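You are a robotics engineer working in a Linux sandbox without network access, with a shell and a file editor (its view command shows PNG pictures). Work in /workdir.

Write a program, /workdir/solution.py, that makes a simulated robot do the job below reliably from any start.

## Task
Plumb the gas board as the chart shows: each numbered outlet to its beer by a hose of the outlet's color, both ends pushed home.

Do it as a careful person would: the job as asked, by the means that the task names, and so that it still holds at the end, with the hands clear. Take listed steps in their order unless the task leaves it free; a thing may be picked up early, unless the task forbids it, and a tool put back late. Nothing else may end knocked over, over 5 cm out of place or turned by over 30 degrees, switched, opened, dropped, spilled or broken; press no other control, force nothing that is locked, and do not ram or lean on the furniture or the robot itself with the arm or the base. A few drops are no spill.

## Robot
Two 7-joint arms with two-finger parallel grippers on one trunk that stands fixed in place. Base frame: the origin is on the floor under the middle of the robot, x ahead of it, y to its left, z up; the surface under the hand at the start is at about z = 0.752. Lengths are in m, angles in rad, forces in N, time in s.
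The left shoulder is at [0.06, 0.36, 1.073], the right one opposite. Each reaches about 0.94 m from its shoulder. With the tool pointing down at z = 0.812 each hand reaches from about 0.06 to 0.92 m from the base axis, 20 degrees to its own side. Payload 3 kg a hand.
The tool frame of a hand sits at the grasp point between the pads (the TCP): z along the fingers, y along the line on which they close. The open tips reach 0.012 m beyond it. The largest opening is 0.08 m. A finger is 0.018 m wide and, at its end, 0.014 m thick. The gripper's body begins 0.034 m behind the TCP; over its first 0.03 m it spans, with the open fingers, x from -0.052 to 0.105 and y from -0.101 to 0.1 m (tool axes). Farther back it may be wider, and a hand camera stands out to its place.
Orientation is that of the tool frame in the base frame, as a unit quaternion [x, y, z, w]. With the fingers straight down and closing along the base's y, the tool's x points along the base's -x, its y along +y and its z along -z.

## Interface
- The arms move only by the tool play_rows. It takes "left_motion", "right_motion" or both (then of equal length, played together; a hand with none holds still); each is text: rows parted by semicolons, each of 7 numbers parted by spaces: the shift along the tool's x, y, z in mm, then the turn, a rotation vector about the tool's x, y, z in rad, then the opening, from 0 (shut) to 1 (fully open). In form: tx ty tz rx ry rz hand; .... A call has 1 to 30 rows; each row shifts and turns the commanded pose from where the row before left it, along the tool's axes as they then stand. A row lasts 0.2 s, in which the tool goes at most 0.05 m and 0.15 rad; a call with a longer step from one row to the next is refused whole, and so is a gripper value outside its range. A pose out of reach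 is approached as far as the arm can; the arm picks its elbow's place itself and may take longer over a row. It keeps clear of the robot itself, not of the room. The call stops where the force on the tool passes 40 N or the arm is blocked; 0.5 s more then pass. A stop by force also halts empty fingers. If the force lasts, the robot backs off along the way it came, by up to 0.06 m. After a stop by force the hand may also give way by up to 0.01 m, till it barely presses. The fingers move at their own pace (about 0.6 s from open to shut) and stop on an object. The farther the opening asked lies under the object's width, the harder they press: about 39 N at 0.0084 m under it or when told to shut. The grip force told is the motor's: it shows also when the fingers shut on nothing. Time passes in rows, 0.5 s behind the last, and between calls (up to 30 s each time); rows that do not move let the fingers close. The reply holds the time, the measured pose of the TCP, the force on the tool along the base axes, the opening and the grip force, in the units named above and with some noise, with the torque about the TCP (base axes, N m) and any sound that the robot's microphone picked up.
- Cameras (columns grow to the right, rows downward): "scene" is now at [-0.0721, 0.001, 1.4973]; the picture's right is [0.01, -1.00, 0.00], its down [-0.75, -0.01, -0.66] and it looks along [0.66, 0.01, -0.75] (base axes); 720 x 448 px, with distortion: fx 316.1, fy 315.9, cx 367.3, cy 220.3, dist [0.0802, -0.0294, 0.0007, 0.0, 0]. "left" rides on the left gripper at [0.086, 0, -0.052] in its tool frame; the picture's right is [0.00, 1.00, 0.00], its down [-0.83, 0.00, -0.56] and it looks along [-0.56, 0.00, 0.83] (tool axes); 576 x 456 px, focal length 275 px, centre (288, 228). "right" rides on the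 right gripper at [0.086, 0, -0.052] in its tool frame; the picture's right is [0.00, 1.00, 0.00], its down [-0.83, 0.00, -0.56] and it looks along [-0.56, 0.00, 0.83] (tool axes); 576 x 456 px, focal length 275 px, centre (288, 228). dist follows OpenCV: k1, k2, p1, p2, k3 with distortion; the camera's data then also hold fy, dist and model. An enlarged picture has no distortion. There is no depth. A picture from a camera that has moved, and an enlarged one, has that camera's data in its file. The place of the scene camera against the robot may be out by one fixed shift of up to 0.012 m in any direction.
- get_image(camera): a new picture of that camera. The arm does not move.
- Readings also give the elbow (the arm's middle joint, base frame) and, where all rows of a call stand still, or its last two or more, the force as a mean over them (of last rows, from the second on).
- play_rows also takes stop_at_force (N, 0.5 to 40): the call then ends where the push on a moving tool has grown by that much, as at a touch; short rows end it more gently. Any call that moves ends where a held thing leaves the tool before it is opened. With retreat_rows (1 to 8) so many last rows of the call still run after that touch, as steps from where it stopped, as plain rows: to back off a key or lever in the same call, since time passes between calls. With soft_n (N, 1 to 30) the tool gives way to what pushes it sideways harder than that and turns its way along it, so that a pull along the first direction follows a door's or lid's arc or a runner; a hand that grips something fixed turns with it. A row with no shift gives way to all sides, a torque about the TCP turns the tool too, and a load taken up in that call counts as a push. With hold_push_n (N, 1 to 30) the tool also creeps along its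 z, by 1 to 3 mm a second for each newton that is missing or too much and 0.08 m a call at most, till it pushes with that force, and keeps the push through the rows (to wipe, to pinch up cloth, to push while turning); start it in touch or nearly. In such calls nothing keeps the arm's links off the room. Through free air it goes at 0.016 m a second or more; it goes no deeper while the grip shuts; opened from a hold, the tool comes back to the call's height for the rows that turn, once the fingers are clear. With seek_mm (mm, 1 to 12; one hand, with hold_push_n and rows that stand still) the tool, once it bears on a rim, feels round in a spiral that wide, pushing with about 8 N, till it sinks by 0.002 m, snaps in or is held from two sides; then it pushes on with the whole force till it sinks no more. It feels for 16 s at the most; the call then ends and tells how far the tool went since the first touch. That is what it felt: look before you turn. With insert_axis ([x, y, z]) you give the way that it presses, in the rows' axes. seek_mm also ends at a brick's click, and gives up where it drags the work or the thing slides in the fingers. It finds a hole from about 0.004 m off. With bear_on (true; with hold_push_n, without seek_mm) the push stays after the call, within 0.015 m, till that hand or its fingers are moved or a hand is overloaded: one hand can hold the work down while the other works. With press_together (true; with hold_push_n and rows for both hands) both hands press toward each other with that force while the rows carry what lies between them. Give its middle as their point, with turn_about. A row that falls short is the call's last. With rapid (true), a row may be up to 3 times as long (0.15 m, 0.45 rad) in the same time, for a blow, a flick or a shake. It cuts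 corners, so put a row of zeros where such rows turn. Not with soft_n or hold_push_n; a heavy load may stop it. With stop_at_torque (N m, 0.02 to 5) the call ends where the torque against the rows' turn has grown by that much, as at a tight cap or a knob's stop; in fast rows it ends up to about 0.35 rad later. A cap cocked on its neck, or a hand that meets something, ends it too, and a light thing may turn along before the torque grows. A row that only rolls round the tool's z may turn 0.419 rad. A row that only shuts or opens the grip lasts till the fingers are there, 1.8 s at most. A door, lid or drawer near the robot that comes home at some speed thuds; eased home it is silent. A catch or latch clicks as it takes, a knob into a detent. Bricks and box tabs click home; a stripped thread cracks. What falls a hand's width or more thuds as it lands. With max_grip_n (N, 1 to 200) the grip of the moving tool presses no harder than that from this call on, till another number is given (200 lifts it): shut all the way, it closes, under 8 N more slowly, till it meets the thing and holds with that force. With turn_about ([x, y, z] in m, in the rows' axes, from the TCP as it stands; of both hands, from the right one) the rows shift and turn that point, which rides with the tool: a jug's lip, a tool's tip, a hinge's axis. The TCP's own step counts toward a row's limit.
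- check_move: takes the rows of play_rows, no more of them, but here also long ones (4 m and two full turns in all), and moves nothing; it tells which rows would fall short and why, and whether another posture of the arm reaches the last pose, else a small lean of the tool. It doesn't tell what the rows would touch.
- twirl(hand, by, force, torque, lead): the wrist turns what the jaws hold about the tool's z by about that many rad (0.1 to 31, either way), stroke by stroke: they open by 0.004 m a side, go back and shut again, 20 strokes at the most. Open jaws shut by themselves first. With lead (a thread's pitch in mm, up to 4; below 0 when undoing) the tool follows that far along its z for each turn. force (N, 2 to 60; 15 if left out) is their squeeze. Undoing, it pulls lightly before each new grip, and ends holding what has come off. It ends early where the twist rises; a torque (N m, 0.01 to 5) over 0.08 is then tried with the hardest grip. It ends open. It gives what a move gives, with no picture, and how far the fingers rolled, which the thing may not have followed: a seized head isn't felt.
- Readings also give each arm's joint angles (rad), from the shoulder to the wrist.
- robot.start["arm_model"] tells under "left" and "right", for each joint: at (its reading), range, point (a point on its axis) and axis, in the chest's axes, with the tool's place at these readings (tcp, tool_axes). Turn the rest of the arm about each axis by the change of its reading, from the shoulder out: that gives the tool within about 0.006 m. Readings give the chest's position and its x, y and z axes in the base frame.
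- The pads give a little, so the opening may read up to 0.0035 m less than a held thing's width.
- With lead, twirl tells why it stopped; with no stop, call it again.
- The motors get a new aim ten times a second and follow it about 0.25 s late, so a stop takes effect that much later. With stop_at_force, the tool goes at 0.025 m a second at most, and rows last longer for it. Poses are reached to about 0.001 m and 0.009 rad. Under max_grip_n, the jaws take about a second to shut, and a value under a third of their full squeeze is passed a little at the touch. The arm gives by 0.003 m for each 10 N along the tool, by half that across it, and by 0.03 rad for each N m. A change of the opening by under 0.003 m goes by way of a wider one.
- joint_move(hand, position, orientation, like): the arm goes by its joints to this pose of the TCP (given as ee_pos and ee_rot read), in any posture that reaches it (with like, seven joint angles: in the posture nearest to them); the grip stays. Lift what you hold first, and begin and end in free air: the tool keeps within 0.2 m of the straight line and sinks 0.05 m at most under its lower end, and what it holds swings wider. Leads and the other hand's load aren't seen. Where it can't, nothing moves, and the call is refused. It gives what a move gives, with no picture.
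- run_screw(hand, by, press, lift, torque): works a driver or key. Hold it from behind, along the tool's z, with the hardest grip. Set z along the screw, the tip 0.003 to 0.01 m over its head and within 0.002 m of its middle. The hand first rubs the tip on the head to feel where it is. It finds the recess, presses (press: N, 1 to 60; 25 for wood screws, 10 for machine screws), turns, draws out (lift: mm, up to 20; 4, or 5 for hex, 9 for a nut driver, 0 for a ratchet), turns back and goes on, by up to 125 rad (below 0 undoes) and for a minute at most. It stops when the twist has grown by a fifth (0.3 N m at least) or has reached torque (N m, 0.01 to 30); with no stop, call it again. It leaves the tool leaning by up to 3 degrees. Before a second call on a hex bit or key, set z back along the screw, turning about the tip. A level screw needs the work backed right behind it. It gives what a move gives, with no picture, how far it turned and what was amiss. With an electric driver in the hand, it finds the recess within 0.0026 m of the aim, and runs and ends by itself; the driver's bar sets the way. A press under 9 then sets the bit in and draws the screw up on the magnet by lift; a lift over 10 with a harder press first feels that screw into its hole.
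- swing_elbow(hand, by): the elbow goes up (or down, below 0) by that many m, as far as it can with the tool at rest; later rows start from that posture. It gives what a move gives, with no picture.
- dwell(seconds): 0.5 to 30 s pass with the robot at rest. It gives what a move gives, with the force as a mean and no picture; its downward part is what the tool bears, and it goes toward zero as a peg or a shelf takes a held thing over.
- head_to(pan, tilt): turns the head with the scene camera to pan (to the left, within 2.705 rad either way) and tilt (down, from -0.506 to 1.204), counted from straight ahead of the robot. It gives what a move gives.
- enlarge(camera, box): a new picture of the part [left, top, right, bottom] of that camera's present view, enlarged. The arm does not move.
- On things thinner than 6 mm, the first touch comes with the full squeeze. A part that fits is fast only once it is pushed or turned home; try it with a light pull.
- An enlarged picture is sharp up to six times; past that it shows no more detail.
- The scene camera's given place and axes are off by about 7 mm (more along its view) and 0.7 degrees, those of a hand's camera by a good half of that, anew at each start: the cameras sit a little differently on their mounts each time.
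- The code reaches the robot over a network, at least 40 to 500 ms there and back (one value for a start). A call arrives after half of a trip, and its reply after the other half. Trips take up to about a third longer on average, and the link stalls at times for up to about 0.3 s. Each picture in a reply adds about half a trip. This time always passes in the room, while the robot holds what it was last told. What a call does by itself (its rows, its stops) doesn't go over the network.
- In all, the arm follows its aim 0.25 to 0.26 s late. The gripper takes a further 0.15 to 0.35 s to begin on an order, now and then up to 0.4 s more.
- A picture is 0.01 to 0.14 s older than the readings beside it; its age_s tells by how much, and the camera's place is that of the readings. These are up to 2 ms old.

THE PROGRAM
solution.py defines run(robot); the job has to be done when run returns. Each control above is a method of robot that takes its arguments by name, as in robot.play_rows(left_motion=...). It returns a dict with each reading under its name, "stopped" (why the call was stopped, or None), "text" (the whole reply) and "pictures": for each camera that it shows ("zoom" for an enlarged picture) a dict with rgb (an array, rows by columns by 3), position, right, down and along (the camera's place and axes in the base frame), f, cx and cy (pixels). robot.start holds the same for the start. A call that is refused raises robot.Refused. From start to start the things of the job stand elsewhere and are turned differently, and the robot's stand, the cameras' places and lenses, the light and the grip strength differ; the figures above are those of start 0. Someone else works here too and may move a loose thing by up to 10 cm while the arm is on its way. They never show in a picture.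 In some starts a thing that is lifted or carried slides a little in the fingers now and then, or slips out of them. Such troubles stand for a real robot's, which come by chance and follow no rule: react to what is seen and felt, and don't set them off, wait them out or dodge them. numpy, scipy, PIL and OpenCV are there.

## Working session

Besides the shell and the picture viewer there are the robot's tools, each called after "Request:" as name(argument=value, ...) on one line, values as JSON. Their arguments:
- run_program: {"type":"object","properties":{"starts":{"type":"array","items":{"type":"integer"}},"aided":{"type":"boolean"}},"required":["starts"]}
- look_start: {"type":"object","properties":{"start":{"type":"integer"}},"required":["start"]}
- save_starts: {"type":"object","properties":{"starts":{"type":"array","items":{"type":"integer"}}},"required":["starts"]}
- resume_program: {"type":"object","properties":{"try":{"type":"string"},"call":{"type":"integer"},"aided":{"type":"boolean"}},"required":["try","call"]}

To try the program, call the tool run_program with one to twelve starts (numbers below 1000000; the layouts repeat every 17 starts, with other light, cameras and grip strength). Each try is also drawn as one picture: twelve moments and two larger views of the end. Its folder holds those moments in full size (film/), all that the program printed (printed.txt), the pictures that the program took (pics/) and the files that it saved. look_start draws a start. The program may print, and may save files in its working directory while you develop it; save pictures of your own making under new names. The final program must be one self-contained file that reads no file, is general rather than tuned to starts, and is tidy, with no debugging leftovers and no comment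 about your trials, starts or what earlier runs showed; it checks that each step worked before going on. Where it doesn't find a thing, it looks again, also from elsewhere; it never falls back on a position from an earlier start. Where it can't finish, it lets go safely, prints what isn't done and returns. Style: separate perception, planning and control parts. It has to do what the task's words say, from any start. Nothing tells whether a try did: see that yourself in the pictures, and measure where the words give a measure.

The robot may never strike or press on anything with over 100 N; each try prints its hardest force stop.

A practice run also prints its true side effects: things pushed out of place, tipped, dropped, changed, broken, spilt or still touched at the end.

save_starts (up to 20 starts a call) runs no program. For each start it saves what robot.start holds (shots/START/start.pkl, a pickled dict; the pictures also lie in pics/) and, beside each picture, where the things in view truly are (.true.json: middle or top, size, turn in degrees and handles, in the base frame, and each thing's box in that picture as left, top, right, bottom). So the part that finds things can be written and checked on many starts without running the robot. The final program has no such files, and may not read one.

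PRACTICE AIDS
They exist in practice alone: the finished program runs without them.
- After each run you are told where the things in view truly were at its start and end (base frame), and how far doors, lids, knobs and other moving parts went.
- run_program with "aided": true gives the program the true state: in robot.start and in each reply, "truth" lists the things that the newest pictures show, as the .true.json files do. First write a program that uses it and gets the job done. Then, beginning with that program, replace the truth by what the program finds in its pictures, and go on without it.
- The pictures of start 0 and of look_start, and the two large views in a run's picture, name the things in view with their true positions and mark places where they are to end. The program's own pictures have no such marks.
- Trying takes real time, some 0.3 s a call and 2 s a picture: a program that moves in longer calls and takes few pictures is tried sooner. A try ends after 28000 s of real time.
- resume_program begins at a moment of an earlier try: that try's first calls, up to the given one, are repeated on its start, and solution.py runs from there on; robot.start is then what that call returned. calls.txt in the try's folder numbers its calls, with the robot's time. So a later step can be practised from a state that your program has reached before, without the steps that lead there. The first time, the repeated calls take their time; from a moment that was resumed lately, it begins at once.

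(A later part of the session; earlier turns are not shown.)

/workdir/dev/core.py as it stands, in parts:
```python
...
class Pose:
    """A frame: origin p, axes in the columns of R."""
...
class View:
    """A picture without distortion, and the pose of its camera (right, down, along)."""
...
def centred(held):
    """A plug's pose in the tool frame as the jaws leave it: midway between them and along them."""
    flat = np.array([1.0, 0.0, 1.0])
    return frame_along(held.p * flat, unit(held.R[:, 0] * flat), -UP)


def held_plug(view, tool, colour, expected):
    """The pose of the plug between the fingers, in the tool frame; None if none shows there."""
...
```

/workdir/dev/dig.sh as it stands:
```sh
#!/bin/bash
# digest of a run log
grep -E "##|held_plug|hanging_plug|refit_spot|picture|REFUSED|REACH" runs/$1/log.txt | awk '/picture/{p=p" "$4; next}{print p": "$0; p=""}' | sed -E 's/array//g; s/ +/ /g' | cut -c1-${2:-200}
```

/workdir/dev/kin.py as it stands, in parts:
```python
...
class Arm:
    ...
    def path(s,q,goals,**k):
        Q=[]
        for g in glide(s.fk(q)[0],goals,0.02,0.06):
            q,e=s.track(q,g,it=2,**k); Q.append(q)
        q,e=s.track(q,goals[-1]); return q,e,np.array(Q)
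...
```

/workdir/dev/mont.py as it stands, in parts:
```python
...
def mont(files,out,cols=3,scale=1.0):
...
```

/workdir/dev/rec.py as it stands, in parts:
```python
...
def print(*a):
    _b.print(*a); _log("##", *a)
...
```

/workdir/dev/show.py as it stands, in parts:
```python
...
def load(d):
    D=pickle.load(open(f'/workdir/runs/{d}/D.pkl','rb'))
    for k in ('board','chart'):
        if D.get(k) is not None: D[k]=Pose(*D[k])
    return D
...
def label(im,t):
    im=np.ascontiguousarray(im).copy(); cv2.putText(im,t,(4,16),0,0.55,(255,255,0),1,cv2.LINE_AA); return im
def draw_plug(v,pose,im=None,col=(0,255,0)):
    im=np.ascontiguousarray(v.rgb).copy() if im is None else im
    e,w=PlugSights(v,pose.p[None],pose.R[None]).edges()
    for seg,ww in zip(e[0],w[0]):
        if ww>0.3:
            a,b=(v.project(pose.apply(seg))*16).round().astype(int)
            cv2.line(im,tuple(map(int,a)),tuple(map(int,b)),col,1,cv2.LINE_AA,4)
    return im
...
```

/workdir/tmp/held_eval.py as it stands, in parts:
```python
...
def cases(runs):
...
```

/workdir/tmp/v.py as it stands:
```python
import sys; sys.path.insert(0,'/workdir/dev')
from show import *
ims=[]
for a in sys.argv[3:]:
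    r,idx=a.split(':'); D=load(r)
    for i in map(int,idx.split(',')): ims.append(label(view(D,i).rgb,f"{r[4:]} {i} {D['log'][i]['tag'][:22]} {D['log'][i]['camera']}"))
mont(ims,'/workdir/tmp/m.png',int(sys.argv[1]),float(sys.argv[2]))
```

```bash
cd /workdir; cat > dev/lg.sh <<'EOF'
#!/bin/bash
# lg.sh RUN first last [width]
sed -E 's/q\[[^]]*\]//g; s/ +/ /g; s/array//g; s/the force on the tool changed by as much as was asked/FORCE/; s/; the commanded.*//' /workdir/runs/$1/log.txt | awk -v a=$2 -v b=$3 '{ if ($1 ~ /^[0-9]+$/) n=$1; if (n>=a && n<=b) print }' | cut -c1-${4:-220}
EOF
chmod +x dev/lg.sh; dev/lg.sh 011_start47 113 195; grep -n -i "stopped\|heard" runs/011_start47/calls.txt | head -3; sed -n 118,122p runs/011_start47/calls.txt | cut -c1-300
```

```text
 113 [180.9] take_free_plug/set_grip/hold_still | r [0.598 0.076 1.005] F[ 0. -0.2 0.1] op 16.2 15.7 
 114 take_free_plug/measure_hold/look picture 34 right
 held_plug 0.3s (([-3.4, 0. , 2.9]), 9.9, 'was', ([2., 0., 0.]), 'err [2.4 5.2 5.4] tilt 28/30')
 115 [185.7] plug_in_first/move | l [0.724 0.151 0.816] F[-0.4 1. -0.3] | r [ 0.719 -0.035 0.891] F[-0.4 -0.1 -0.1] op 14.4 15.7 
 116 plug_in_first/measure_hold/look picture 35 right
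 held_plug 0.3s (([-2.2, 0. , 3.2]), 10.5, 'was', ([-3.4, 0. , 2.9]), 'err [ 0.7 6.6 -2.4] tilt 64/72')
 117 plug_in_first/plug_in/measure_hold/look picture 36 left
 held_plug 0.4s (([-0.9, 0. , 12.5]), 19.5, 'was', ([ 0.1, -0. , 8. ]), 'err [-0. -0.4 0.3] tilt 91/91')
 118 [188.5] plug_in_first/plug_in/move | l [0.718 0.156 0.793] F[-0.3 0.1 -0.4] op 14.4 15.7 
 119 [189.3] plug_in_first/plug_in/settle/move | l [0.72 0.16 0.794] F[0.1 0.8 0. ] op 14.4 15.7 
 120 [192.9] plug_in_first/plug_in/push_home/step | l [0.72 0.179 0.795] F[ 0.8 -10. -1.4] op 14.4 15.7 
 121 [199.2] plug_in_first/plug_in/push_home/hold_still | l [0.72 0.18 0.795] F[-0.1 -8.5 -0.4] op 14.4 15.7 snap STOP stopped in row 2 (left hand): it sank and bears again, or is held from two sides
 122 [200.3] plug_in_first/plug_in/push_home/relax/hold_still | l [0.72 0.18 0.794] F[-0.4 -1.2 -0.7] op 14.4 15.7 
 123 [201.7] plug_in_first/plug_in/push_home/step | l [0.72 0.18 0.794] F[-0.9 4.1 1.3] op 14.4 15.7 
 124 [202.5] plug_in_first/plug_in/push_home/step | l [0.72 0.18 0.795] F[-0.3 0.3 -0.4] op 14.4 15.7 
 125 [203.8] plug_in_first/plug_in/set_grip/hold_still | l [0.72 0.18 0.795] F[ 0. 0. -0.2] op 26.4 15.7 
 126 [205.8] plug_in_first/plug_in/move | l [0.672 0.25 0.989] F[ 0.6 -0.8 0. ] op 26.4 15.7 
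 127 [206.7] plug_in_first/plug_in/park | l [0.673 0.25 1.028] F[ 0.4 0.5 -0.3] op 26.4 15.7 
 128 [209.0] plug_in_first/plug_in/park/swing | l [0.359 0.55 1.05 ] F[-0.3 1.2 -1.1] op 26.4 15.7 
 129 [211.0] plug_in_second/move | r [ 0.63 -0.019 0.811] F[-0.1 -0.7 0. ] op 26.4 15.7 
 130 plug_in_second/plug_in/measure_hold/look picture 37 right
 held_plug 0.3s (([-2.6, 0. , 4.1]), 8.9, 'was', ([-2.2, 0. , 3.2]), 'err [ 0. 5.5 -6.5] tilt 92/98')
 131 [213.1] plug_in_second/plug_in/move | r [ 0.633 -0.023 0.786] F[-0.2 -0.2 0. ] op 26.4 15.7 
 132 [214.0] plug_in_second/plug_in/settle/move | r [ 0.633 -0.025 0.786] F[-0.7 2.7 0.2] op 26.4 15.7 
 133 [214.8] plug_in_second/plug_in/settle/step | r [ 0.632 -0.025 0.786] F[ 1. 4.9 -0.4] op 26.4 15.7 
 134 [215.7] plug_in_second/plug_in/settle/step | r [ 0.632 -0.025 0.787] F[1.7 6.9 0.4] op 26.4 15.7 
 135 [217.7] plug_in_second/plug_in/push_home/step | r [ 0.633 -0.025 0.787] F[ 0.3 2. -0.3] op 26.4 15.6 STOP stopped in row 7 (right hand): FORCE
 136 [224.6] plug_in_second/plug_in/push_home/hold_still | r [ 0.637 -0.031 0.793] F[0.2 8.7 0.7] op 26.4 15.6 STOP stopped in row 2 (right hand): it sank and bears again, or is held from two sides
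 137 [225.6] plug_in_second/plug_in/push_home/relax/hold_still | r [ 0.637 -0.031 0.793] F[ 0. 3.4 -0.4] op 26.4 15.6 
 138 [226.4] plug_in_second/plug_in/push_home/relax/step | r [ 0.637 -0.031 0.793] F[-0.4 1.9 -1.1] op 26.4 15.6 
 139 [227.5] plug_in_second/plug_in/push_home/relax/hold_still | r [ 0.637 -0.031 0.793] F[-0.1 1.3 -0. ] op 26.4 15.6 
 140 [228.9] plug_in_second/plug_in/push_home/step | r [ 0.637 -0.028 0.793] F[ 0. -0. 0.] op 26.4 15.6 
 141 [229.8] plug_in_second/plug_in/push_home/step | r [ 0.637 -0.03 0.792] F[ 0. -0.7 0.5] op 26.4 15.6 
 142 [232.2] plug_in_second/plug_in/step | r [ 0.637 -0.006 0.794] F[-0.4 -0.6 -0.5] op 26.4 15.6 
## Setback: the plug didn't latch
 143 [233.8] plug_in_second/move | r [ 0.632 -0.02 0.809] F[ 1.1 -0.3 0.8] op 26.4 15.6 
 144 plug_in_second/plug_in/measure_hold/look picture 38 right
 held_plug 0.3s (([-2.7, 0. , 3.2]), 10.1, 'was', ([-2.6, 0. , 4.1]), 'err [-0.8 5.2 -5.6] tilt 89/95')
 145 [236.0] plug_in_second/plug_in/move | r [ 0.632 -0.022 0.786] F[-1.9 -0.7 0.6] op 26.4 15.7 
 146 [236.8] plug_in_second/plug_in/settle/move | r [ 0.632 -0.025 0.786] F[-0.6 3.7 1. ] op 26.4 15.7 
 147 [237.6] plug_in_second/plug_in/settle/step | r [ 0.632 -0.025 0.786] F[-0.1 5. -0.7] op 26.4 15.7 
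 148 [238.5] plug_in_second/plug_in/settle/step | r [ 0.632 -0.025 0.786] F[0.1 5.1 1. ] op 26.4 15.7 
 149 [240.4] plug_in_second/plug_in/push_home/step | r [ 0.63 -0.025 0.787] F[ 0.8 3.4 -0.4] op 26.4 15.7 STOP stopped in row 6 (right hand): FORCE
 150 [247.4] plug_in_second/plug_in/push_home/hold_still | r [ 0.63 -0.031 0.793] F[ 0. 10.1 0.7] op 26.4 15.7 STOP stopped in row 2 (right hand): it sank and bears again, or is held from two sides
 151 [248.5] plug_in_second/plug_in/push_home/relax/hold_still | r [ 0.63 -0.031 0.793] F[0.3 3.3 0.3] op 26.4 15.7 
 152 [249.3] plug_in_second/plug_in/push_home/relax/step | r [ 0.63 -0.031 0.793] F[-0.1 1.6 0.1] op 26.4 15.7 
 153 [250.4] plug_in_second/plug_in/push_home/relax/hold_still | r [ 0.63 -0.031 0.793] F[ 0.1 0.4 -0. ] op 26.4 15.7 
 154 [251.8] plug_in_second/plug_in/push_home/step | r [ 0.63 -0.028 0.793] F[ 0. 0.1 -0.1] op 26.4 15.7 
 155 [252.7] plug_in_second/plug_in/push_home/step | r [ 0.63 -0.03 0.793] F[-0.5 0.4 0.3] op 26.4 15.7 
 156 [255.1] plug_in_second/plug_in/step | r [ 0.629 -0.006 0.793] F[ 0.1 -1. -0.3] op 26.4 15.7 
## Setback: the plug didn't latch
 157 [256.7] plug_in_second/move | r [ 0.633 -0.019 0.811] F[ 0.3 0.6 -0.1] op 26.4 15.7 
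 158 plug_in_second/plug_in/measure_hold/look picture 39 right
 held_plug 0.3s (([-2.6, 0. , 2.8]), 10.2, 'was', ([-2.7, 0. , 3.2]), 'err [ 0.2 4.5 -5. ] tilt 90/97')
 159 [258.8] plug_in_second/plug_in/move | r [ 0.633 -0.023 0.784] F[ 0.4 0.2 -0.9] op 26.4 15.7 
 160 [259.6] plug_in_second/plug_in/settle/move | r [ 0.632 -0.025 0.786] F[0.3 2. 0.7] op 26.4 15.7 
 161 [260.5] plug_in_second/plug_in/settle/step | r [ 0.631 -0.025 0.785] F[1.1 3.1 0.2] op 26.4 15.7 
 162 [261.3] plug_in_second/plug_in/settle/step | r [ 0.631 -0.025 0.785] F[0.5 4.2 0.2] op 26.4 15.7 
 163 [263.3] plug_in_second/plug_in/push_home/step | r [ 0.63 -0.025 0.786] F[-0.5 2.6 1.4] op 26.4 15.6 STOP stopped in row 7 (right hand): FORCE
 164 [270.5] plug_in_second/plug_in/push_home/hold_still | r [ 0.628 -0.031 0.792] F[ 0.2 10.4 0.6] op 26.4 15.6 STOP stopped in row 2 (right hand): it sank and bears again, or is held from two sides
 165 [271.5] plug_in_second/plug_in/push_home/relax/hold_still | r [ 0.628 -0.031 0.792] F[0.3 3.6 0.2] op 26.4 15.6 
 166 [272.3] plug_in_second/plug_in/push_home/relax/step | r [ 0.628 -0.031 0.792] F[-0.6 1.5 -0.3] op 26.4 15.6 
 167 [273.4] plug_in_second/plug_in/push_home/relax/hold_still | r [ 0.628 -0.031 0.792] F[0.3 1. 0.2] op 26.4 15.6 
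 168 [274.9] plug_in_second/plug_in/push_home/step | r [ 0.629 -0.028 0.793] F[ 0.2 0. -0.1] op 26.4 15.6 
 169 [275.7] plug_in_second/plug_in/push_home/step | r [ 0.629 -0.031 0.793] F[ 0.8 -0.2 -0.8] op 26.4 15.6 
 170 [278.1] plug_in_second/plug_in/step | r [ 0.628 -0.005 0.792] F[ 0.1 -1.2 -0.2] op 26.4 15.6 
## Setback: the plug didn't latch
 171 [279.8] plug_in_second/move | r [ 0.63 -0.02 0.81] F[-0.9 -0.2 -0.4] op 26.4 15.6 
 172 plug_in_second/plug_in/measure_hold/look picture 40 right
 held_plug 0.3s (([ 2.7, -0. , -0.4]), 4.4, 'was', ([-2.6, 0. , 2.8]), 'err [-0.6 0.6 -0.8] tilt 96/97')
 173 [281.9] plug_in_second/plug_in/move | r [ 0.633 -0.016 0.781] F[-0.1 -0.5 0.8] op 26.4 15.6 
 174 [282.7] plug_in_second/plug_in/settle/move | r [ 0.632 -0.022 0.781] F[-0.2 0.8 0.1] op 26.4 15.6 
 175 [286.5] plug_in_second/plug_in/push_home/step | r [ 0.632 -0.04 0.781] F[-2.3 0.7 0.4] op 26.4 15.3 snap STOP stopped in row 15 (right hand): FORCE
 176 [287.6] plug_in_second/plug_in/push_home/relax/hold_still | r [ 0.632 -0.04 0.781] F[-2.4 0.2 0. ] op 26.4 15.3 
 177 [289.0] plug_in_second/plug_in/push_home/step | r [ 0.632 -0.04 0.781] F[-3.3 -3.3 -0.1] op 26.4 15.3 
 178 [289.9] plug_in_second/plug_in/push_home/step | r [ 0.632 -0.04 0.781] F[-2.3 0.7 -0.3] op 26.4 15.3 
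 179 [291.1] plug_in_second/plug_in/set_grip/hold_still | r [ 0.633 -0.04 0.782] F[-1.3 0.1 -1.2] op 26.4 27.5 
 180 [293.1] plug_in_second/plug_in/move | r [ 0.583 -0.118 0.976] F[ 0. -0.9 -0.1] op 26.4 27.5 
 181 [294.6] plug_in_second/plug_in/park | r [ 0.582 -0.119 1.03 ] F[-0.5 0. -0.3] op 26.4 27.5 
 182 [297.4] plug_in_second/plug_in/park/swing | r [ 0.361 -0.55 1.05 ] F[-0.5 -0.9 0. ] op 26.4 27.5 
 183 fetch_hose/find_grasp/look_closely/look picture 41 scene
 survey 0.8s ([('r', [0.804, 0.345], 0), ('r', [0.746, 0.379], 0), ('r', [0.805, 0.345], 0), ('b', [0.573, 0.37], 0), ('b', [0.636, 0.397], 0)], 54)
 184 fetch_hose/find_grasp/look_closely/look picture 42 scene
 survey 0.5s ([('r', [0.573, -0.18], 1), ('r', [0.64, -0.195], 1), ('r', [0.743, -0.185], 1), ('r', [0.808, -0.166], 1)], 54)
 185 [304.0] fetch_hose/set_out/swing | r [ 0.639 -0.197 1.09 ] F[0.5 0.1 0.7] op 26.4 27.5 
 186 [306.5] fetch_hose/move | r [ 0.572 -0.18 0.866] F[0. 0. 0.2] op 26.4 30.3 
 187 fetch_hose/look picture 43 right
 188 [308.5] fetch_hose/move | r [ 0.639 -0.197 0.798] F[ 0.6 -0.7 0.1] op 26.4 30.3 
 189 fetch_hose/look picture 44 right
 refit_spot 0.2s (True, (([-0.0003, 0.0001, -0.0008]), ([0.2277, 0.9737, 0.0056]), 'err [-0.2 -0.6 -1.2] tilt 90/90'))
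 190 [309.7] fetch_hose/settle/move | r [ 0.64 -0.198 0.776] F[0.7 0.2 0.3] op 26.4 30.3 
 191 [310.6] fetch_hose/settle/step | r [ 0.638 -0.197 0.777] F[-0.6 -0.2 0.6] op 26.4 30.3 
 192 [311.4] fetch_hose/settle/step | r [ 0.638 -0.197 0.777] F[ 0. -0.4 -0.4] op 26.4 30.3 
 193 [313.9] fetch_hose | r [ 0.64 -0.196 0.76 ] F[-0.8 -0.3 0.2] op 26.4 30.3 
 194 [316.1] fetch_hose | r [ 0.639 -0.199 0.754] F[-0.1 0.6 0.1] op 26.4 30.3 
 195 [317.3] fetch_hose/set_grip/hold_still | r [ 0.639 -0.199 0.754] F[ 0.2 -0. 0. ] op 26.4 16.8 
118 188.5 s play_rows
119 189.3 s play_rows
120 192.9 s play_rows
121 199.2 s play_rows
122 200.3 s play_rows
```

```bash
cd /workdir; cat > tmp/held4.py <<'EOF'
import sys,glob,pickle,os; sys.path.insert(0,'/workdir/tmp')
from held_eval import *
import core
def dataset(prefix):
    f=f'/workdir/tmp/held_{prefix}.pkl'
    if not os.path.exists(f):
        out=[]
        for d in sorted(glob.glob(f'/workdir/runs/{prefix}_*')):
            for r,D,i,h,T,q,good in cases([d.split('/')[-1]]):
                e=D['log'][i]
                c=min((t for t in e['truth'] if 'plug' in t['name']),key=lambda t:np.linalg.norm(t['centre']-T.p))['name'].split()[0]
                out.append(dict(r=r,i=i,h=h,T=(T.p,T.R),q=(q.p,q.R),good=good,c=c,pic=e['pic'],err=D['err'][h],op=e['reading'][h+'_opening'],tag=e['tag']))
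        pickle.dump(out,open(f,'wb'))
    C=pickle.load(open(f,'rb'))
    for c in C:
        c['T']=Pose(*c['T']); c['q']=centred(Pose(*c['q']))
    return C
def vw(c):
    p=dict(c['pic']); p['rgb']=np.ascontiguousarray(cv2.imdecode(p['rgb'],1)[...,::-1]); return View(p,c['err'])
if __name__=='__main__':
    C=dataset('011'); print(len(C),sum(c['good'] for c in C))
    bad=[]
    for c in C:
        v=vw(c); f=held_plug(v,c['T'],c['c'],c['q'])
        e=np.array([9,9,9]) if f is None else (f.p-c['q'].p)*1000
        if np.linalg.norm(e)>3.2: bad.append((c,f)); print(c['r'],c['i'],c['h'],c['good'],np.round(e,1),np.round(c['q'].p*1000,1),c['op'])
    ims=[]
    for c,f in bad[:12]:
        v=vw(c); im=draw_plug(v,c['T']@c['q'])
        if f is not None: im=draw_plug(v,c['T']@f,im,(255,0,255))
        ims.append(label(im,f"{c['r']} {c['i']}"))
    mont(ims,'/workdir/tmp/m.png',4,0.85)
EOF
python3 tmp/held4.py
```

```text
292 227
011_start34 84 right True [ 1.7  0.  -2.7] [ 1.6 -0.   7.3] 0.0167
011_start35 34 right False [-3.4  0.   1.5] [ 1.7 -0.   0.9] 0.0162
011_start39 91 right False [-3.6  0.   3.1] [ 1.9 -0.  -3. ] 0.0164
011_start40 89 right False [-4.8  0.   2.5] [ 3.8 -0.  -1.1] 0.0166
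011_start40 90 right False [-5.2  0.   2.5] [ 3.8 -0.  -1.1] 0.0165
011_start44 75 right False [-5.9  0.   3.4] [ 1.5 -0.   0.6] 0.0161
011_start44 80 right False [-2.8  0.   1.7] [1.  0.  0.2] 0.0159
011_start46 71 right True [ 3.3  0.  -0.7] [ 2.9 -0.  -2.4] 0.0161
```

View /workdir/tmp/m.png

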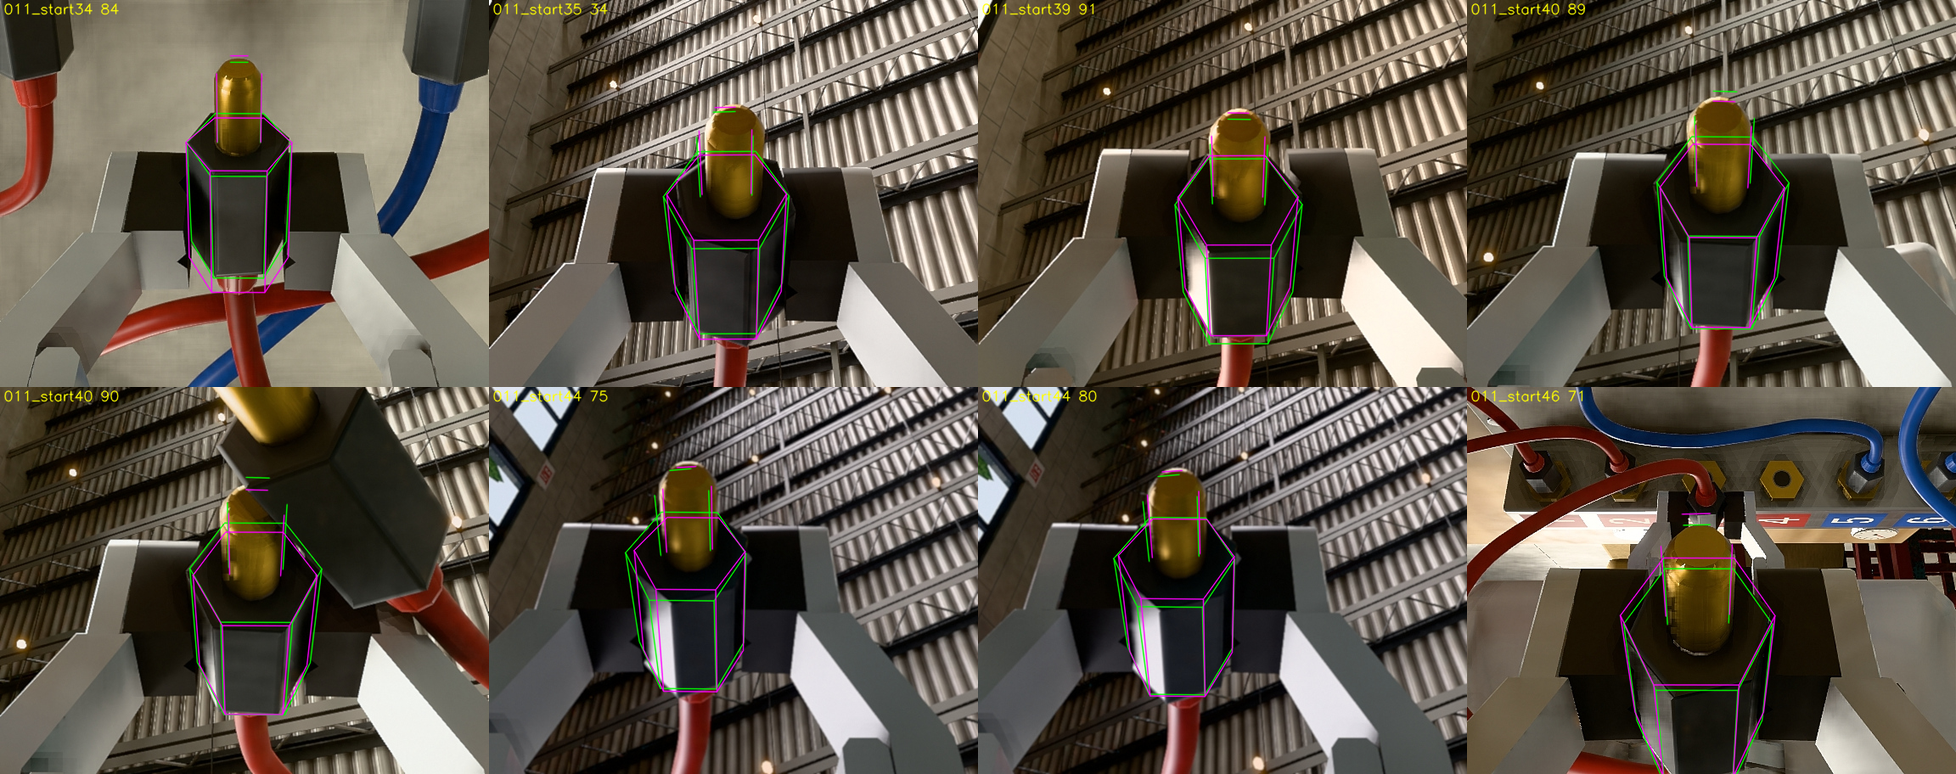

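```bash
cd /workdir; cat > tmp/held5.py <<'EOF'
import sys; sys.path.insert(0,'/workdir/tmp')
from held4 import *
C=dataset('011')
prev={}
for c in C:
    k=(c['r'],c['h']); p=prev.get(k)
    if p and c['i']-p['i']<=7 and 'take_free' not in c['tag']:
        d=(c['q'].p-p['q'].p)*1000; dp=np.degrees(np.arcsin(c['q'].R[2,0])-np.arcsin(p['q'].R[2,0])) if c['good'] and p['good'] else 0
        if np.linalg.norm(d)>2.0 or abs(dp)>4: print(c['r'],p['i'],c['i'],c['h'],np.round(p['q'].p*1000,1),np.round(d,1),round(dp,1),p['op'],c['op'])
    prev[k]=c
T=np.array([[*c['q'].p*1000,np.degrees(np.arcsin(c['q'].R[2,0]))] for c in C if c['good'] and c['q'].p[2]<0.004]); print('taker holds',len(T),T.mean(0),T.std(0),T.min(0),T.max(0))
EOF
python3 tmp/held5.py; dev/lg.sh 011_start37 116 133 400; for s in 39 40 43 44 45; do echo == $s; dev/dig.sh 011_start$s | grep -B4 -A1 "Setback"; done
```

```text
011_start38 71 73 right [ 3.9  0.  -0.8] [-0.3  0.   0.4] -4.4 0.016 0.0146
011_start45 45 51 left [-0.  -0.   6.1] [1.4 0.  0.9] -7.0 0.0166 0.0147
011_start45 57 63 right [-0.8 -0.   7.8] [ 0.3  0.  -0.5] -6.2 0.0166 0.016
011_start45 73 74 right [ 0.8 -0.  -1.6] [1.5 0.  1.7] 0 0.0158 0.0146
011_start46 54 60 left [ 0.2 -0.   6.3] [-0.6  0.   0.2] -5.8 0.0171 0.017
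011_start47 30 36 left [-0.2  0.   8.5] [-0.4 -0.   4.4] -2.2 0.0168 0.0144
taker holds 117 [ 2.362   0.     -0.4794  1.0402] [1.0519 0.     1.1365 1.5438] [-0.388  -0.     -4.1095 -2.4   ] [ 4.7087 -0.      1.7461  6.1   ]
 116 take_free_plug/measure_hold/look picture 35 right
 held_plug 0.5s (([ 1.8, -0. , 0.9]), -0.1, 'was', ([2., 0., 0.]), 'err [0.8 1.5 0.5] tilt 29/28')
 117 [195.3] plug_in_first/move | l [ 0.584 -0.028 1.196] F[ 0. -0.1 -0.3] | r [ 0.653 -0.089 1.013] F[-0.4 0.5 0.5] op 16.6 15.9 REACH left hand out of reach, approached as far as the arm can: row 1 (row 1: the arm is stretched; short by 0.006 m and 0.035 rad)
## Setback: a move of the left and right hand was cut short
 118 [196.4] plug_in_first/move | l [ 0.587 -0.028 1.192] F[ 0.3 -0.4 -0.4] | r [ 0.658 -0.094 1.011] F[ 0.1 -0.4 0.3] op 16.6 15.9 REACH left hand out of reach, approached as far as the arm can: row 1 (row 1: the arm is stretched; short by 0.008 m and 0.035 rad)
## Setback: a move of the left and right hand was cut short
 119 [197.6] plug_in_first/move | l [ 0.59 -0.027 1.186] F[ 0. -0.7 -0.4] | r [ 0.663 -0.096 1.009] F[-1. 0.3 1.4] op 16.6 15.9 REACH left hand out of reach, approached as far as the arm can: row 1 (row 1: the arm is stretched; short by 0.006 m and 0.035 rad)
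## Setback: a move of the left and right hand was cut short
 120 [198.7] plug_in_first/move | l [ 0.592 -0.025 1.183] F[ 0.2 0.2 -0.3] | r [ 0.668 -0.1 1.007] F[-0.5 -0.2 0. ] op 16.6 15.9 REACH left hand out of reach, approached as far as the arm can: row 1 (row 1: the arm is stretched; short by 0.008 m and 0.035 rad)
## Setback: a move of the left and right hand was cut short
 121 [199.7] plug_in_first/move | l [ 0.593 -0.025 1.18 ] F[-0.8 -0.1 -1. ] | r [ 0.672 -0.104 1.006] F[ 0.8 -0.4 0.2] op 16.6 15.9 REACH left hand out of reach, approached as far as the arm can: row 1 (row 1: the arm is stretched; short by 0.007 m and 0.035 rad)
## Setback: a move of the left and right hand was cut short
 122 [201.0] plug_in_first/move | l [ 0.594 -0.024 1.177] F[0.6 0.8 0.3] | r [ 0.677 -0.108 1.005] F[0.2 0.3 0.2] op 16.6 15.9 REACH left hand out of reach, approached as far as the arm can: row 1 (row 1: the arm is stretched; short by 0.009 m and 0.052 rad)
## Setback: a move of the left and right hand was cut short
 123 [202.2] plug_in_first/move | l [ 0.597 -0.023 1.172] F[ 0.4 -1.1 -0.9] | r [ 0.681 -0.11 1.003] F[-0.6 0. -0.2] op 16.6 15.9 REACH left hand out of reach, approached as far as the arm can: row 1 (row 1: the arm is stretched; short by 0.008 m and 0.035 rad)
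## Setback: a move of the left and right hand was cut short
 124 [203.4] plug_in_first/move | l [ 0.603 -0.02 1.161] F[ 0.8 0.5 -0.2] | r [ 0.694 -0.12 0.998] F[0.2 0.7 0.4] op 16.6 15.9 REACH left hand out of reach, approached as far as the arm can: row 2 (row 2: the arm is stretched; short by 0.024 m and 0.122 rad)
## Setback: a move of the left and right hand was cut short
 125 [204.8] plug_in_first/move | l [ 0.608 -0.019 1.153] F[-0.7 -0.5 -1. ] | r [ 0.704 -0.128 0.994] F[0.5 0.2 0.9] op 16.6 15.9 REACH left hand out of reach, approached as far as the arm can: row 2 (row 2: the arm is stretched; short by 0.022 m and 0.122 rad)
## Setback: a move of the left and right hand was cut short
 126 [206.1] plug_in_first/move | l [ 0.615 -0.016 1.144] F[ 0.6 -0.4 0.2] | r [ 0.712 -0.136 0.99 ] F[ 0.8 0.3 -0.7] op 16.6 15.9 REACH left hand out of reach, approached as far as the arm can: row 2 (row 2: the arm is stretched; short by 0.025 m and 0.122 rad)
## Setback: a move of the left and right hand was cut short
 127 [207.3] plug_in_first/move | l [ 0.621 -0.015 1.135] F[ 0.3 -0.1 -0.9] | r [ 0.721 -0.143 0.986] F[ 0.3 -0.1 -0.2] op 16.6 15.8 REACH left hand out of reach, approached as far as the arm can: row 2 (row 2: the arm is stretched; short by 0.023 m and 0.122 rad)
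## Setback: a move of the left and right hand was cut short
 128 [208.6] finish/set_grip/hold_still | l [ 0.621 -0.015 1.135] F[-0.2 -0. -0. ] op 39.9 15.8 
 129 [213.0] finish/park/swing | l [0.36 0.55 1.05] F[ 0.3 -0.5 0.1] op 39.9 15.8 
 130 [214.3] finish/set_grip/hold_still | r [ 0.722 -0.143 0.987] F[ 0.2 0.1 -0.3] op 39.9 39.5 thud, thud
 131 [215.8] finish/park | r [ 0.699 -0.143 1.03 ] F[-0.6 -0.1 0.8] op 39.9 39.5 
 132 [218.4] finish/park/swing | r [ 0.359 -0.551 1.05 ] F[-0.3 -0.1 -0.9] op 39.9 39.5 
 133 finish/look_at_board/look_closely/look picture 36 scene
## Not done: outlet 1 has 0 of its two plugs home.
## Not done: outlet 2 has 0 of its two plugs home.
## Not done: outlet 3 has 0 of its two plugs home.
## Not done: outlet 4 has 0 of its two plugs home.
## Not done: outlet 6 has 0 of its two plugs home.
real time 507.64401054382324
== 39
 25: held_plug 0.3s (([ 3. , 0. , -0.9]), -0.4, 'was', ([ 3. , 0. , -0.4]), 'err [ 13.6 -211.8 59.6] tilt 91/90')
 26 27 28 29: refit_spot 0.2s (True, (([-0.0002, -0.0001, -0. ]), ([-0.3482, -0.9371, 0.0259]), 'err [-1. 0. -0.2] tilt 91/90'))
 30: held_plug 0.3s (([1.7, 0. , 8.5]), 10.8, 'was', ([1.5, 0. , 7.6]), 'err [-0.2 -0.8 -1.2] tilt 91/90')
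 31 32: hanging_plug 1.1s (0.76, ([ 0.0193, -0.0555, 0.0048]), ([-0.4467, -0.1984, -0.8724]), 'err [-0. 1.6 -0.4] tilt 29/31')
 33: ## Setback: the hanging plug has moved
 34: held_plug 0.4s (([ 1.9, -0. , 7.9]), 9.5, 'was', ([1.7, 0. , 8.5]), 'err [-0.9 0.3 -0.2] tilt 92/90')
--
 75: held_plug 0.4s (([0.6, 0. , 0.8]), 1.5, 'was', ([0.8, 0. , 0. ]), 'err [-0.7 0.1 -0.7] tilt 65/65')
 76: held_plug 0.3s (([-0.2, 0. , 7.7]), 12.5, 'was', ([1. , 0. , 7.9]), 'err [ 0.2 1. -0.7] tilt 90/91')
 77: held_plug 0.3s (([-0.6, 0. , 0.1]), 2.3, 'was', ([0.6, 0. , 0.8]), 'err [-0.3 -0.6 -0.3] tilt 89/90')
 78 79 80 81: refit_spot 0.0s (False, (([-0.0051, 0.0008, 0.0057]), ([0.1322, 0.9912, 0. ]), 'err [ 2.7 32.9 0.7] tilt 90/90'))
: ## Setback: the fingers didn't close on the hose
 82 83 84 85: refit_spot 0.0s (False, (([-0.0031, 0.0002, 0.0036]), ([0.176 , 0.9844, 0. ]), 'err [ 9.6 53. -1.4] tilt 90/90'))
 86 87: hanging_plug 0.9s None
: ## Setback: no plug is seen to hang still from the hose
 88 89: hanging_plug 0.8s (0.75, ([-0.0178, 0.0006, -0.0013]), ([-0.4778, 0.0549, -0.8768]), 'err [0.8 0.4 1.5] tilt 29/28')
== 40
 59: held_plug 0.5s (([ 2.3, -0. , -0.1]), 0.2, 'was', ([ 2.9, 0. , -0.9]), 'err [ 0.4 -0.1 0.3] tilt 65/65')
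 60: held_plug 0.3s (([-0.1, -0. , 7.4]), 9.1, 'was', ([-0.2, 0. , 6.9]), 'err [ 0.1 0.6 -1.3] tilt 90/91')
 61: held_plug 0.3s (([2.4, 0. , 0.7]), -1.2, 'was', ([ 2.3, -0. , -0.1]), 'err [-0.6 -0.4 -0.5] tilt 91/90')
 62 63 64 65: refit_spot 0.2s (True, (([0.0005, 0.0014, 0.0018]), ([ 0.6401, 0.7683, -0.001 ]), 'err [0.6 1. 1.4] tilt 90/90'))
: ## Setback: the fingers met something on their way down
 66 67 68 69: refit_spot 0.0s (False, (([-0.0033, 0.0038, 0.0042]), ([-0.6394, -0.7689, 0. ]), 'err [-27. -32.1 -0.9] tilt 90/90'))
== 43
 0 1 2 3 4 5 6 7 8 9 10 11 12 13 14 15 16 17: refit_spot 0.2s (True, (([-0.0005, 0.0017, -0.0002]), ([0.4834, 0.8754, 0.0056]), 'err [-128.1 64.2 -0.6] tilt 90/90'))
 18: held_plug 0.3s (([ 0.3, -0. , 7.9]), 10.8, 'was', ([0.5, 0. , 8.1]), 'err [-126.8 61.8 332.1] tilt 91/90')
 19 20: hanging_plug 0.7s (0.98, ([0.0202, 0.0525, 0.0005]), ([-0.4715, 0.1544, -0.8683]), 'err [-121. -240.1 257.2] tilt 30/90')
 21: ## Setback: the hanging plug has moved
 22: held_plug 0.3s (([1.6, 0. , 7. ]), 10.5, 'was', ([ 0.3, -0. , 7.9]), 'err [-116.8 250.5 444.8] tilt 90/90')
== 44
 62 63 64 65: refit_spot 0.2s (True, (([-0.0009, 0.0002, 0.0008]), ([-0.1689, -0.9856, -0.0013]), 'err [0.1 0.1 0.1] tilt 90/90'))
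 66: held_plug 0.3s (([-0.4, 0. , 8.2]), 10.6, 'was', ([ 0.8, -0. , 7. ]), 'err [ 0.1 0.6 -2.2] tilt 91/91')
 67 68: hanging_plug 0.9s (0.74, ([ 0.0173, -0.0561, 0.004 ]), ([-0.4496, -0.143 , -0.8817]), 'err [-1.3 -0.8 0.3] tilt 28/30')
 69 70: held_plug 0.3s (([-5.3, 0. , 5.2]), 5.2, 'was', ([2., 0., 0.]), 'err [3.2 5.5 5.5] tilt 29/29')
: ## Setback: the hanging plug wasn't taken well
 71: held_plug 0.3s (([-1.1, 0. , 8.1]), 9.9, 'was', ([-0.4, 0. , 8.2]), 'err [ 1.5 0.4 -2.2] tilt 91/91')
 72 73: hanging_plug 0.8s (0.72, ([ 0.0155, -0.0582, 0.0037]), ([-0.4471, -0.2032, -0.8711]), 'err [-0.1 -0.1 -0.9] tilt 29/31')
 74 75: held_plug 0.3s (([-3.8, 0. , 3.8]), 6.7, 'was', ([2., 0., 0.]), 'err [2.2 4.4 4. ] tilt 29/30')
: ## Setback: the hanging plug wasn't taken well
 76: held_plug 0.3s (([-0.6, -0. , 8. ]), 9.2, 'was', ([-1.1, 0. , 8.1]), 'err [ 1.6 -0. -1.6] tilt 91/90')
 77 78: hanging_plug 0.9s (0.66, ([ 0.0158, -0.0562, 0.0039]), ([-0.4531, -0.1905, -0.8709]), 'err [-0.8 0.9 0.2] tilt 29/30')
 79 80: held_plug 0.3s (([-3.9, 0. , 3. ]), 5.9, 'was', ([2., 0., 0.]), 'err [2.1 4. 3.7] tilt 30/31')
: ## Setback: the hanging plug wasn't taken well
 81: held_plug 0.3s (([-0.1, -0. , 7.5]), 5.4, 'was', ([-0.6, -0. , 8. ]), 'err [ 1.4 0.3 -0.6] tilt 94/94')
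== 45
 25: held_plug 0.3s (([ 1.3, -0. , 0.1]), -0.2, 'was', ([-1. , -0. , 1.1]), 'err [-0.1 1.3 -1.4] tilt 94/94')
 26 27 28 29: refit_spot 0.2s (True, (([-0.0006, 0.0021, -0.001 ]), ([0.0886, 0.9958, 0.0209]), 'err [-109.5 -5.2 -1.3] tilt 91/90'))
 30: held_plug 0.5s (([ 0.2, -0. , 7.9]), 11.3, 'was', ([0.5, 0. , 7.7]), 'err [-107.3 -9.1 333.9] tilt 90/90')
 31 32: hanging_plug 0.5s None
: ## Setback: no plug is seen to hang still from the hose
 33: held_plug 0.3s (([4.7, 0. , 2.9]), 20.9, 'was', ([ 0.2, -0. , 7.9]), 'err [-108.6 63.2 415.2] tilt 80/89')
```

```bash
cd /workdir; grep -E "^ *(9[0-9]|10[0-9]|11[0-9]) " runs/011_start37/log.txt | grep -E "set_out|plug_in_first|fetch_hose/move" | cut -c1-200; python3 - <<'EOF'
import pickle
s=pickle.load(open('/workdir/shots/3/start.pkl','rb')); print(s['arm_model']['left']['range'])
EOF
grep -n "picture 78" runs/011_start39/log.txt;  dev/lg.sh 011_start39 297 325; python3 tmp/v.py 4 0.75 011_start39:33,78,79,81 011_start43:20,21 011_start45:31,32 011_start40:63,64,65,69
```

```text
  90 [152.9] fetch_hose/set_out/move | l [0.496 0.175 1.089] F[ 0.  -0.3  0.3] q[-0.1 -0.3  0.3  2.4  0.5  1.1  1.5] op 29.9 27.0 
  91 [155.4] fetch_hose/move | l [0.427 0.18  0.866] F[ 0.4 -0.3 -0.2] q[0.1 0.  0.4 2.7 0.9 0.4 1.1] op 29.9 27.0 
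  93 [157.6] fetch_hose/move | l [0.496 0.175 0.8  ] F[-0.8  0.2  0.2] q[0.1 0.4 0.3 2.5 0.9 0.3 1.1] op 29.9 27.0 
 101 [170.2] fetch_hose/move | l [0.494 0.175 1.089] F[ 0.2 -0.3 -0.8] q[ 0.1 -0.3  0.2  2.4  0.5  1.   1.5] op 16.6 27.0 
 103 [174.3] take_free_plug/set_out/move | l [ 0.582 -0.026  1.198] F[ 0.2  0.8 -0.7] q[0.4 0.8 0.4 0.5 0.  2.1 0.8] op 16.6 27.0  REACH left hand out of reach, approached as far as the arm can: row 1
 105 [176.0] take_free_plug/set_out/move | l [ 0.581 -0.029  1.201] F[ 0.9 -0.5 -1.1] q[ 0.4  0.8  0.4  0.6 -0.   2.1  0.7] op 16.6 27.0 
 106 [179.5] take_free_plug/set_out/swing | r [ 0.631 -0.29   1.066] F[-0.4 -0.8 -0.4] q[-0.1  0.1 -0.   2.   0.9  1.3 -2.1] op 16.6 27.0 
 117 [195.3] plug_in_first/move | l [ 0.584 -0.028  1.196] F[ 0.  -0.1 -0.3] q[ 0.4  0.8  0.4  0.5 -0.   2.2  0.7] | r [ 0.653 -0.089  1.013] F[-0.4  0.5  0.5] q[-0.   0.5  0.2  1.9  1.4  1.4 -1.9] op
 118 [196.4] plug_in_first/move | l [ 0.587 -0.028  1.192] F[ 0.3 -0.4 -0.4] q[ 0.5  0.8  0.4  0.5 -0.   2.2  0.7] | r [ 0.658 -0.094  1.011] F[ 0.1 -0.4  0.3] q[-0.   0.5  0.2  1.8  1.4  1.3 -1.8] op
 119 [197.6] plug_in_first/move | l [ 0.59  -0.027  1.186] F[ 0.  -0.7 -0.4] q[ 0.5  0.8  0.3  0.5 -0.1  2.2  0.6] | r [ 0.663 -0.096  1.009] F[-1.   0.3  1.4] q[-0.   0.5  0.2  1.8  1.4  1.3 -1.8] op
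[[-2.86234, 2.86234], [-1.72788, 1.72788], [-2.86234, 2.86234], [0.10472, 3.03687], [-2.86234, 2.86234], [-0.57596, 3.12414], [-3.64774, 2.07694]]
406: 355         fetch_hose/find_grasp/look_closely/look picture 78 scene
 297 [447.7] fetch_hose/set_out/move | r [ 0.68 -0.269 1.09 ] F[-0.3 -0.1 -1.1] op 26.7 29.8 
 298 [450.1] fetch_hose/move | r [ 0.725 -0.309 0.865] F[0.8 0.2 0.5] op 26.7 29.8 
 299 fetch_hose/look picture 68 right
 300 [452.1] fetch_hose/move | r [ 0.779 -0.268 0.8 ] F[0.1 1. 0.3] op 26.7 29.8 
 301 fetch_hose/look picture 69 right
 refit_spot 0.2s (True, (([-0.0005, 0.0003, -0.001 ]), ([-0.5921, 0.8057, 0.0176]), 'err [-0.2 -0.2 -1.1] tilt 91/90'))
 302 [453.5] fetch_hose/settle/move | r [ 0.78 -0.268 0.777] F[ 1. -1.5 -0.4] op 26.7 29.8 
 303 [454.4] fetch_hose/settle/step | r [ 0.779 -0.269 0.777] F[ 0.2 0.7 -0.1] op 26.7 29.8 
 304 [455.2] fetch_hose/settle/step | r [ 0.78 -0.268 0.777] F[ 0.2 -0.1 0.1] op 26.7 29.8 
 305 [457.4] fetch_hose | r [ 0.78 -0.267 0.759] F[-0.6 -0.2 0.9] op 26.7 29.8 
 306 [459.5] fetch_hose | r [ 0.78 -0.268 0.755] F[-0.1 0.9 0.4] op 26.7 29.8 
 307 [460.7] fetch_hose/set_grip/hold_still | r [ 0.78 -0.268 0.755] F[-0.1 -0.1 -0.1] op 26.7 16.7 
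 308 [464.8] fetch_hose/move | r [ 0.679 -0.267 1.09 ] F[0.4 0.8 0.4] op 26.7 16.7 
 309 take_free_plug/measure_hold/look picture 70 right
 held_plug 0.3s (([1. , 0. , 7.9]), 12.6, 'was', ([0.9, 0. , 7.2]), 'err [ 0.2 -0. -0.9] tilt 89/90')
 310 [467.9] take_free_plug/set_out/move | r [ 0.581 -0.029 1.198] F[-1. -0.2 -0.4] op 26.7 16.7 
 311 [471.4] take_free_plug/set_out/swing | l [0.63 0.229 1.067] F[ 0. 0.3 -0.2] op 26.7 16.7 
 312 [474.5] take_free_plug/move | l [0.584 0.129 1.006] F[0.3 0.4 0.7] op 59.7 16.7 
 313 take_free_plug/look picture 71 left
 314 [476.6] take_free_plug/move | l [0.675 0.13 1.007] F[-0.4 -0.7 1.1] op 59.7 16.7 
 315 take_free_plug/look picture 72 left
 hanging_plug 0.8s (0.86, ([ 0.0186, 0.0572, -0.0012]), ([-0.4524, 0.1517, -0.8788]), 'err [ 0.4 1.2 -1.4] tilt 29/30')
 316 [479.9] take_free_plug/move | l [0.652 0.071 1.014] F[-0.6 0.4 0.4] op 39.7 16.7 
 317 take_free_plug/look picture 73 left
 318 [481.7] take_free_plug/settle/move | l [0.65 0.026 1.006] F[ 0.5 -0.5 -0.3] op 39.7 16.7 
 319 [482.6] take_free_plug/settle/step | l [0.649 0.026 1.007] F[ 0. 0.6 -0.1] op 39.7 16.7 
 320 [483.8] take_free_plug/set_grip/hold_still | l [0.649 0.026 1.007] F[-0.1 0.3 -0.1] op 15.6 16.7 
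 321 take_free_plug/measure_hold/look picture 74 left
 held_plug 0.3s (([0.8, 0. , 0. ]), 1.6, 'was', ([2., 0., 0.]), 'err [-0.4 -0.4 -1.2] tilt 29/29')
 322 [488.5] plug_in_first/move | l [0.549 0.122 0.887] F[0.5 0.5 0.2] | r [ 0.553 -0.063 0.814] F[ 0. -0.3 -0.4] op 15.6 16.7 
 323 plug_in_first/measure_hold/look picture 75 left
 held_plug 0.4s (([0.6, 0. , 0.8]), 1.5, 'was', ([0.8, 0. , 0. ]), 'err [-0.7 0.1 -0.7] tilt 65/65')
 324 plug_in_first/plug_in/measure_hold/look picture 76 right
 held_plug 0.3s (([-0.2, 0. , 7.7]), 12.5, 'was', ([1. , 0. , 7.9]), 'err [ 0.2 1. -0.7] tilt 90/91')
 325 [491.1] plug_in_first/plug_in/move | r [ 0.549 -0.069 0.79 ] F[-0.5 -0.7 -0.4] op 15.6 16.7 
```

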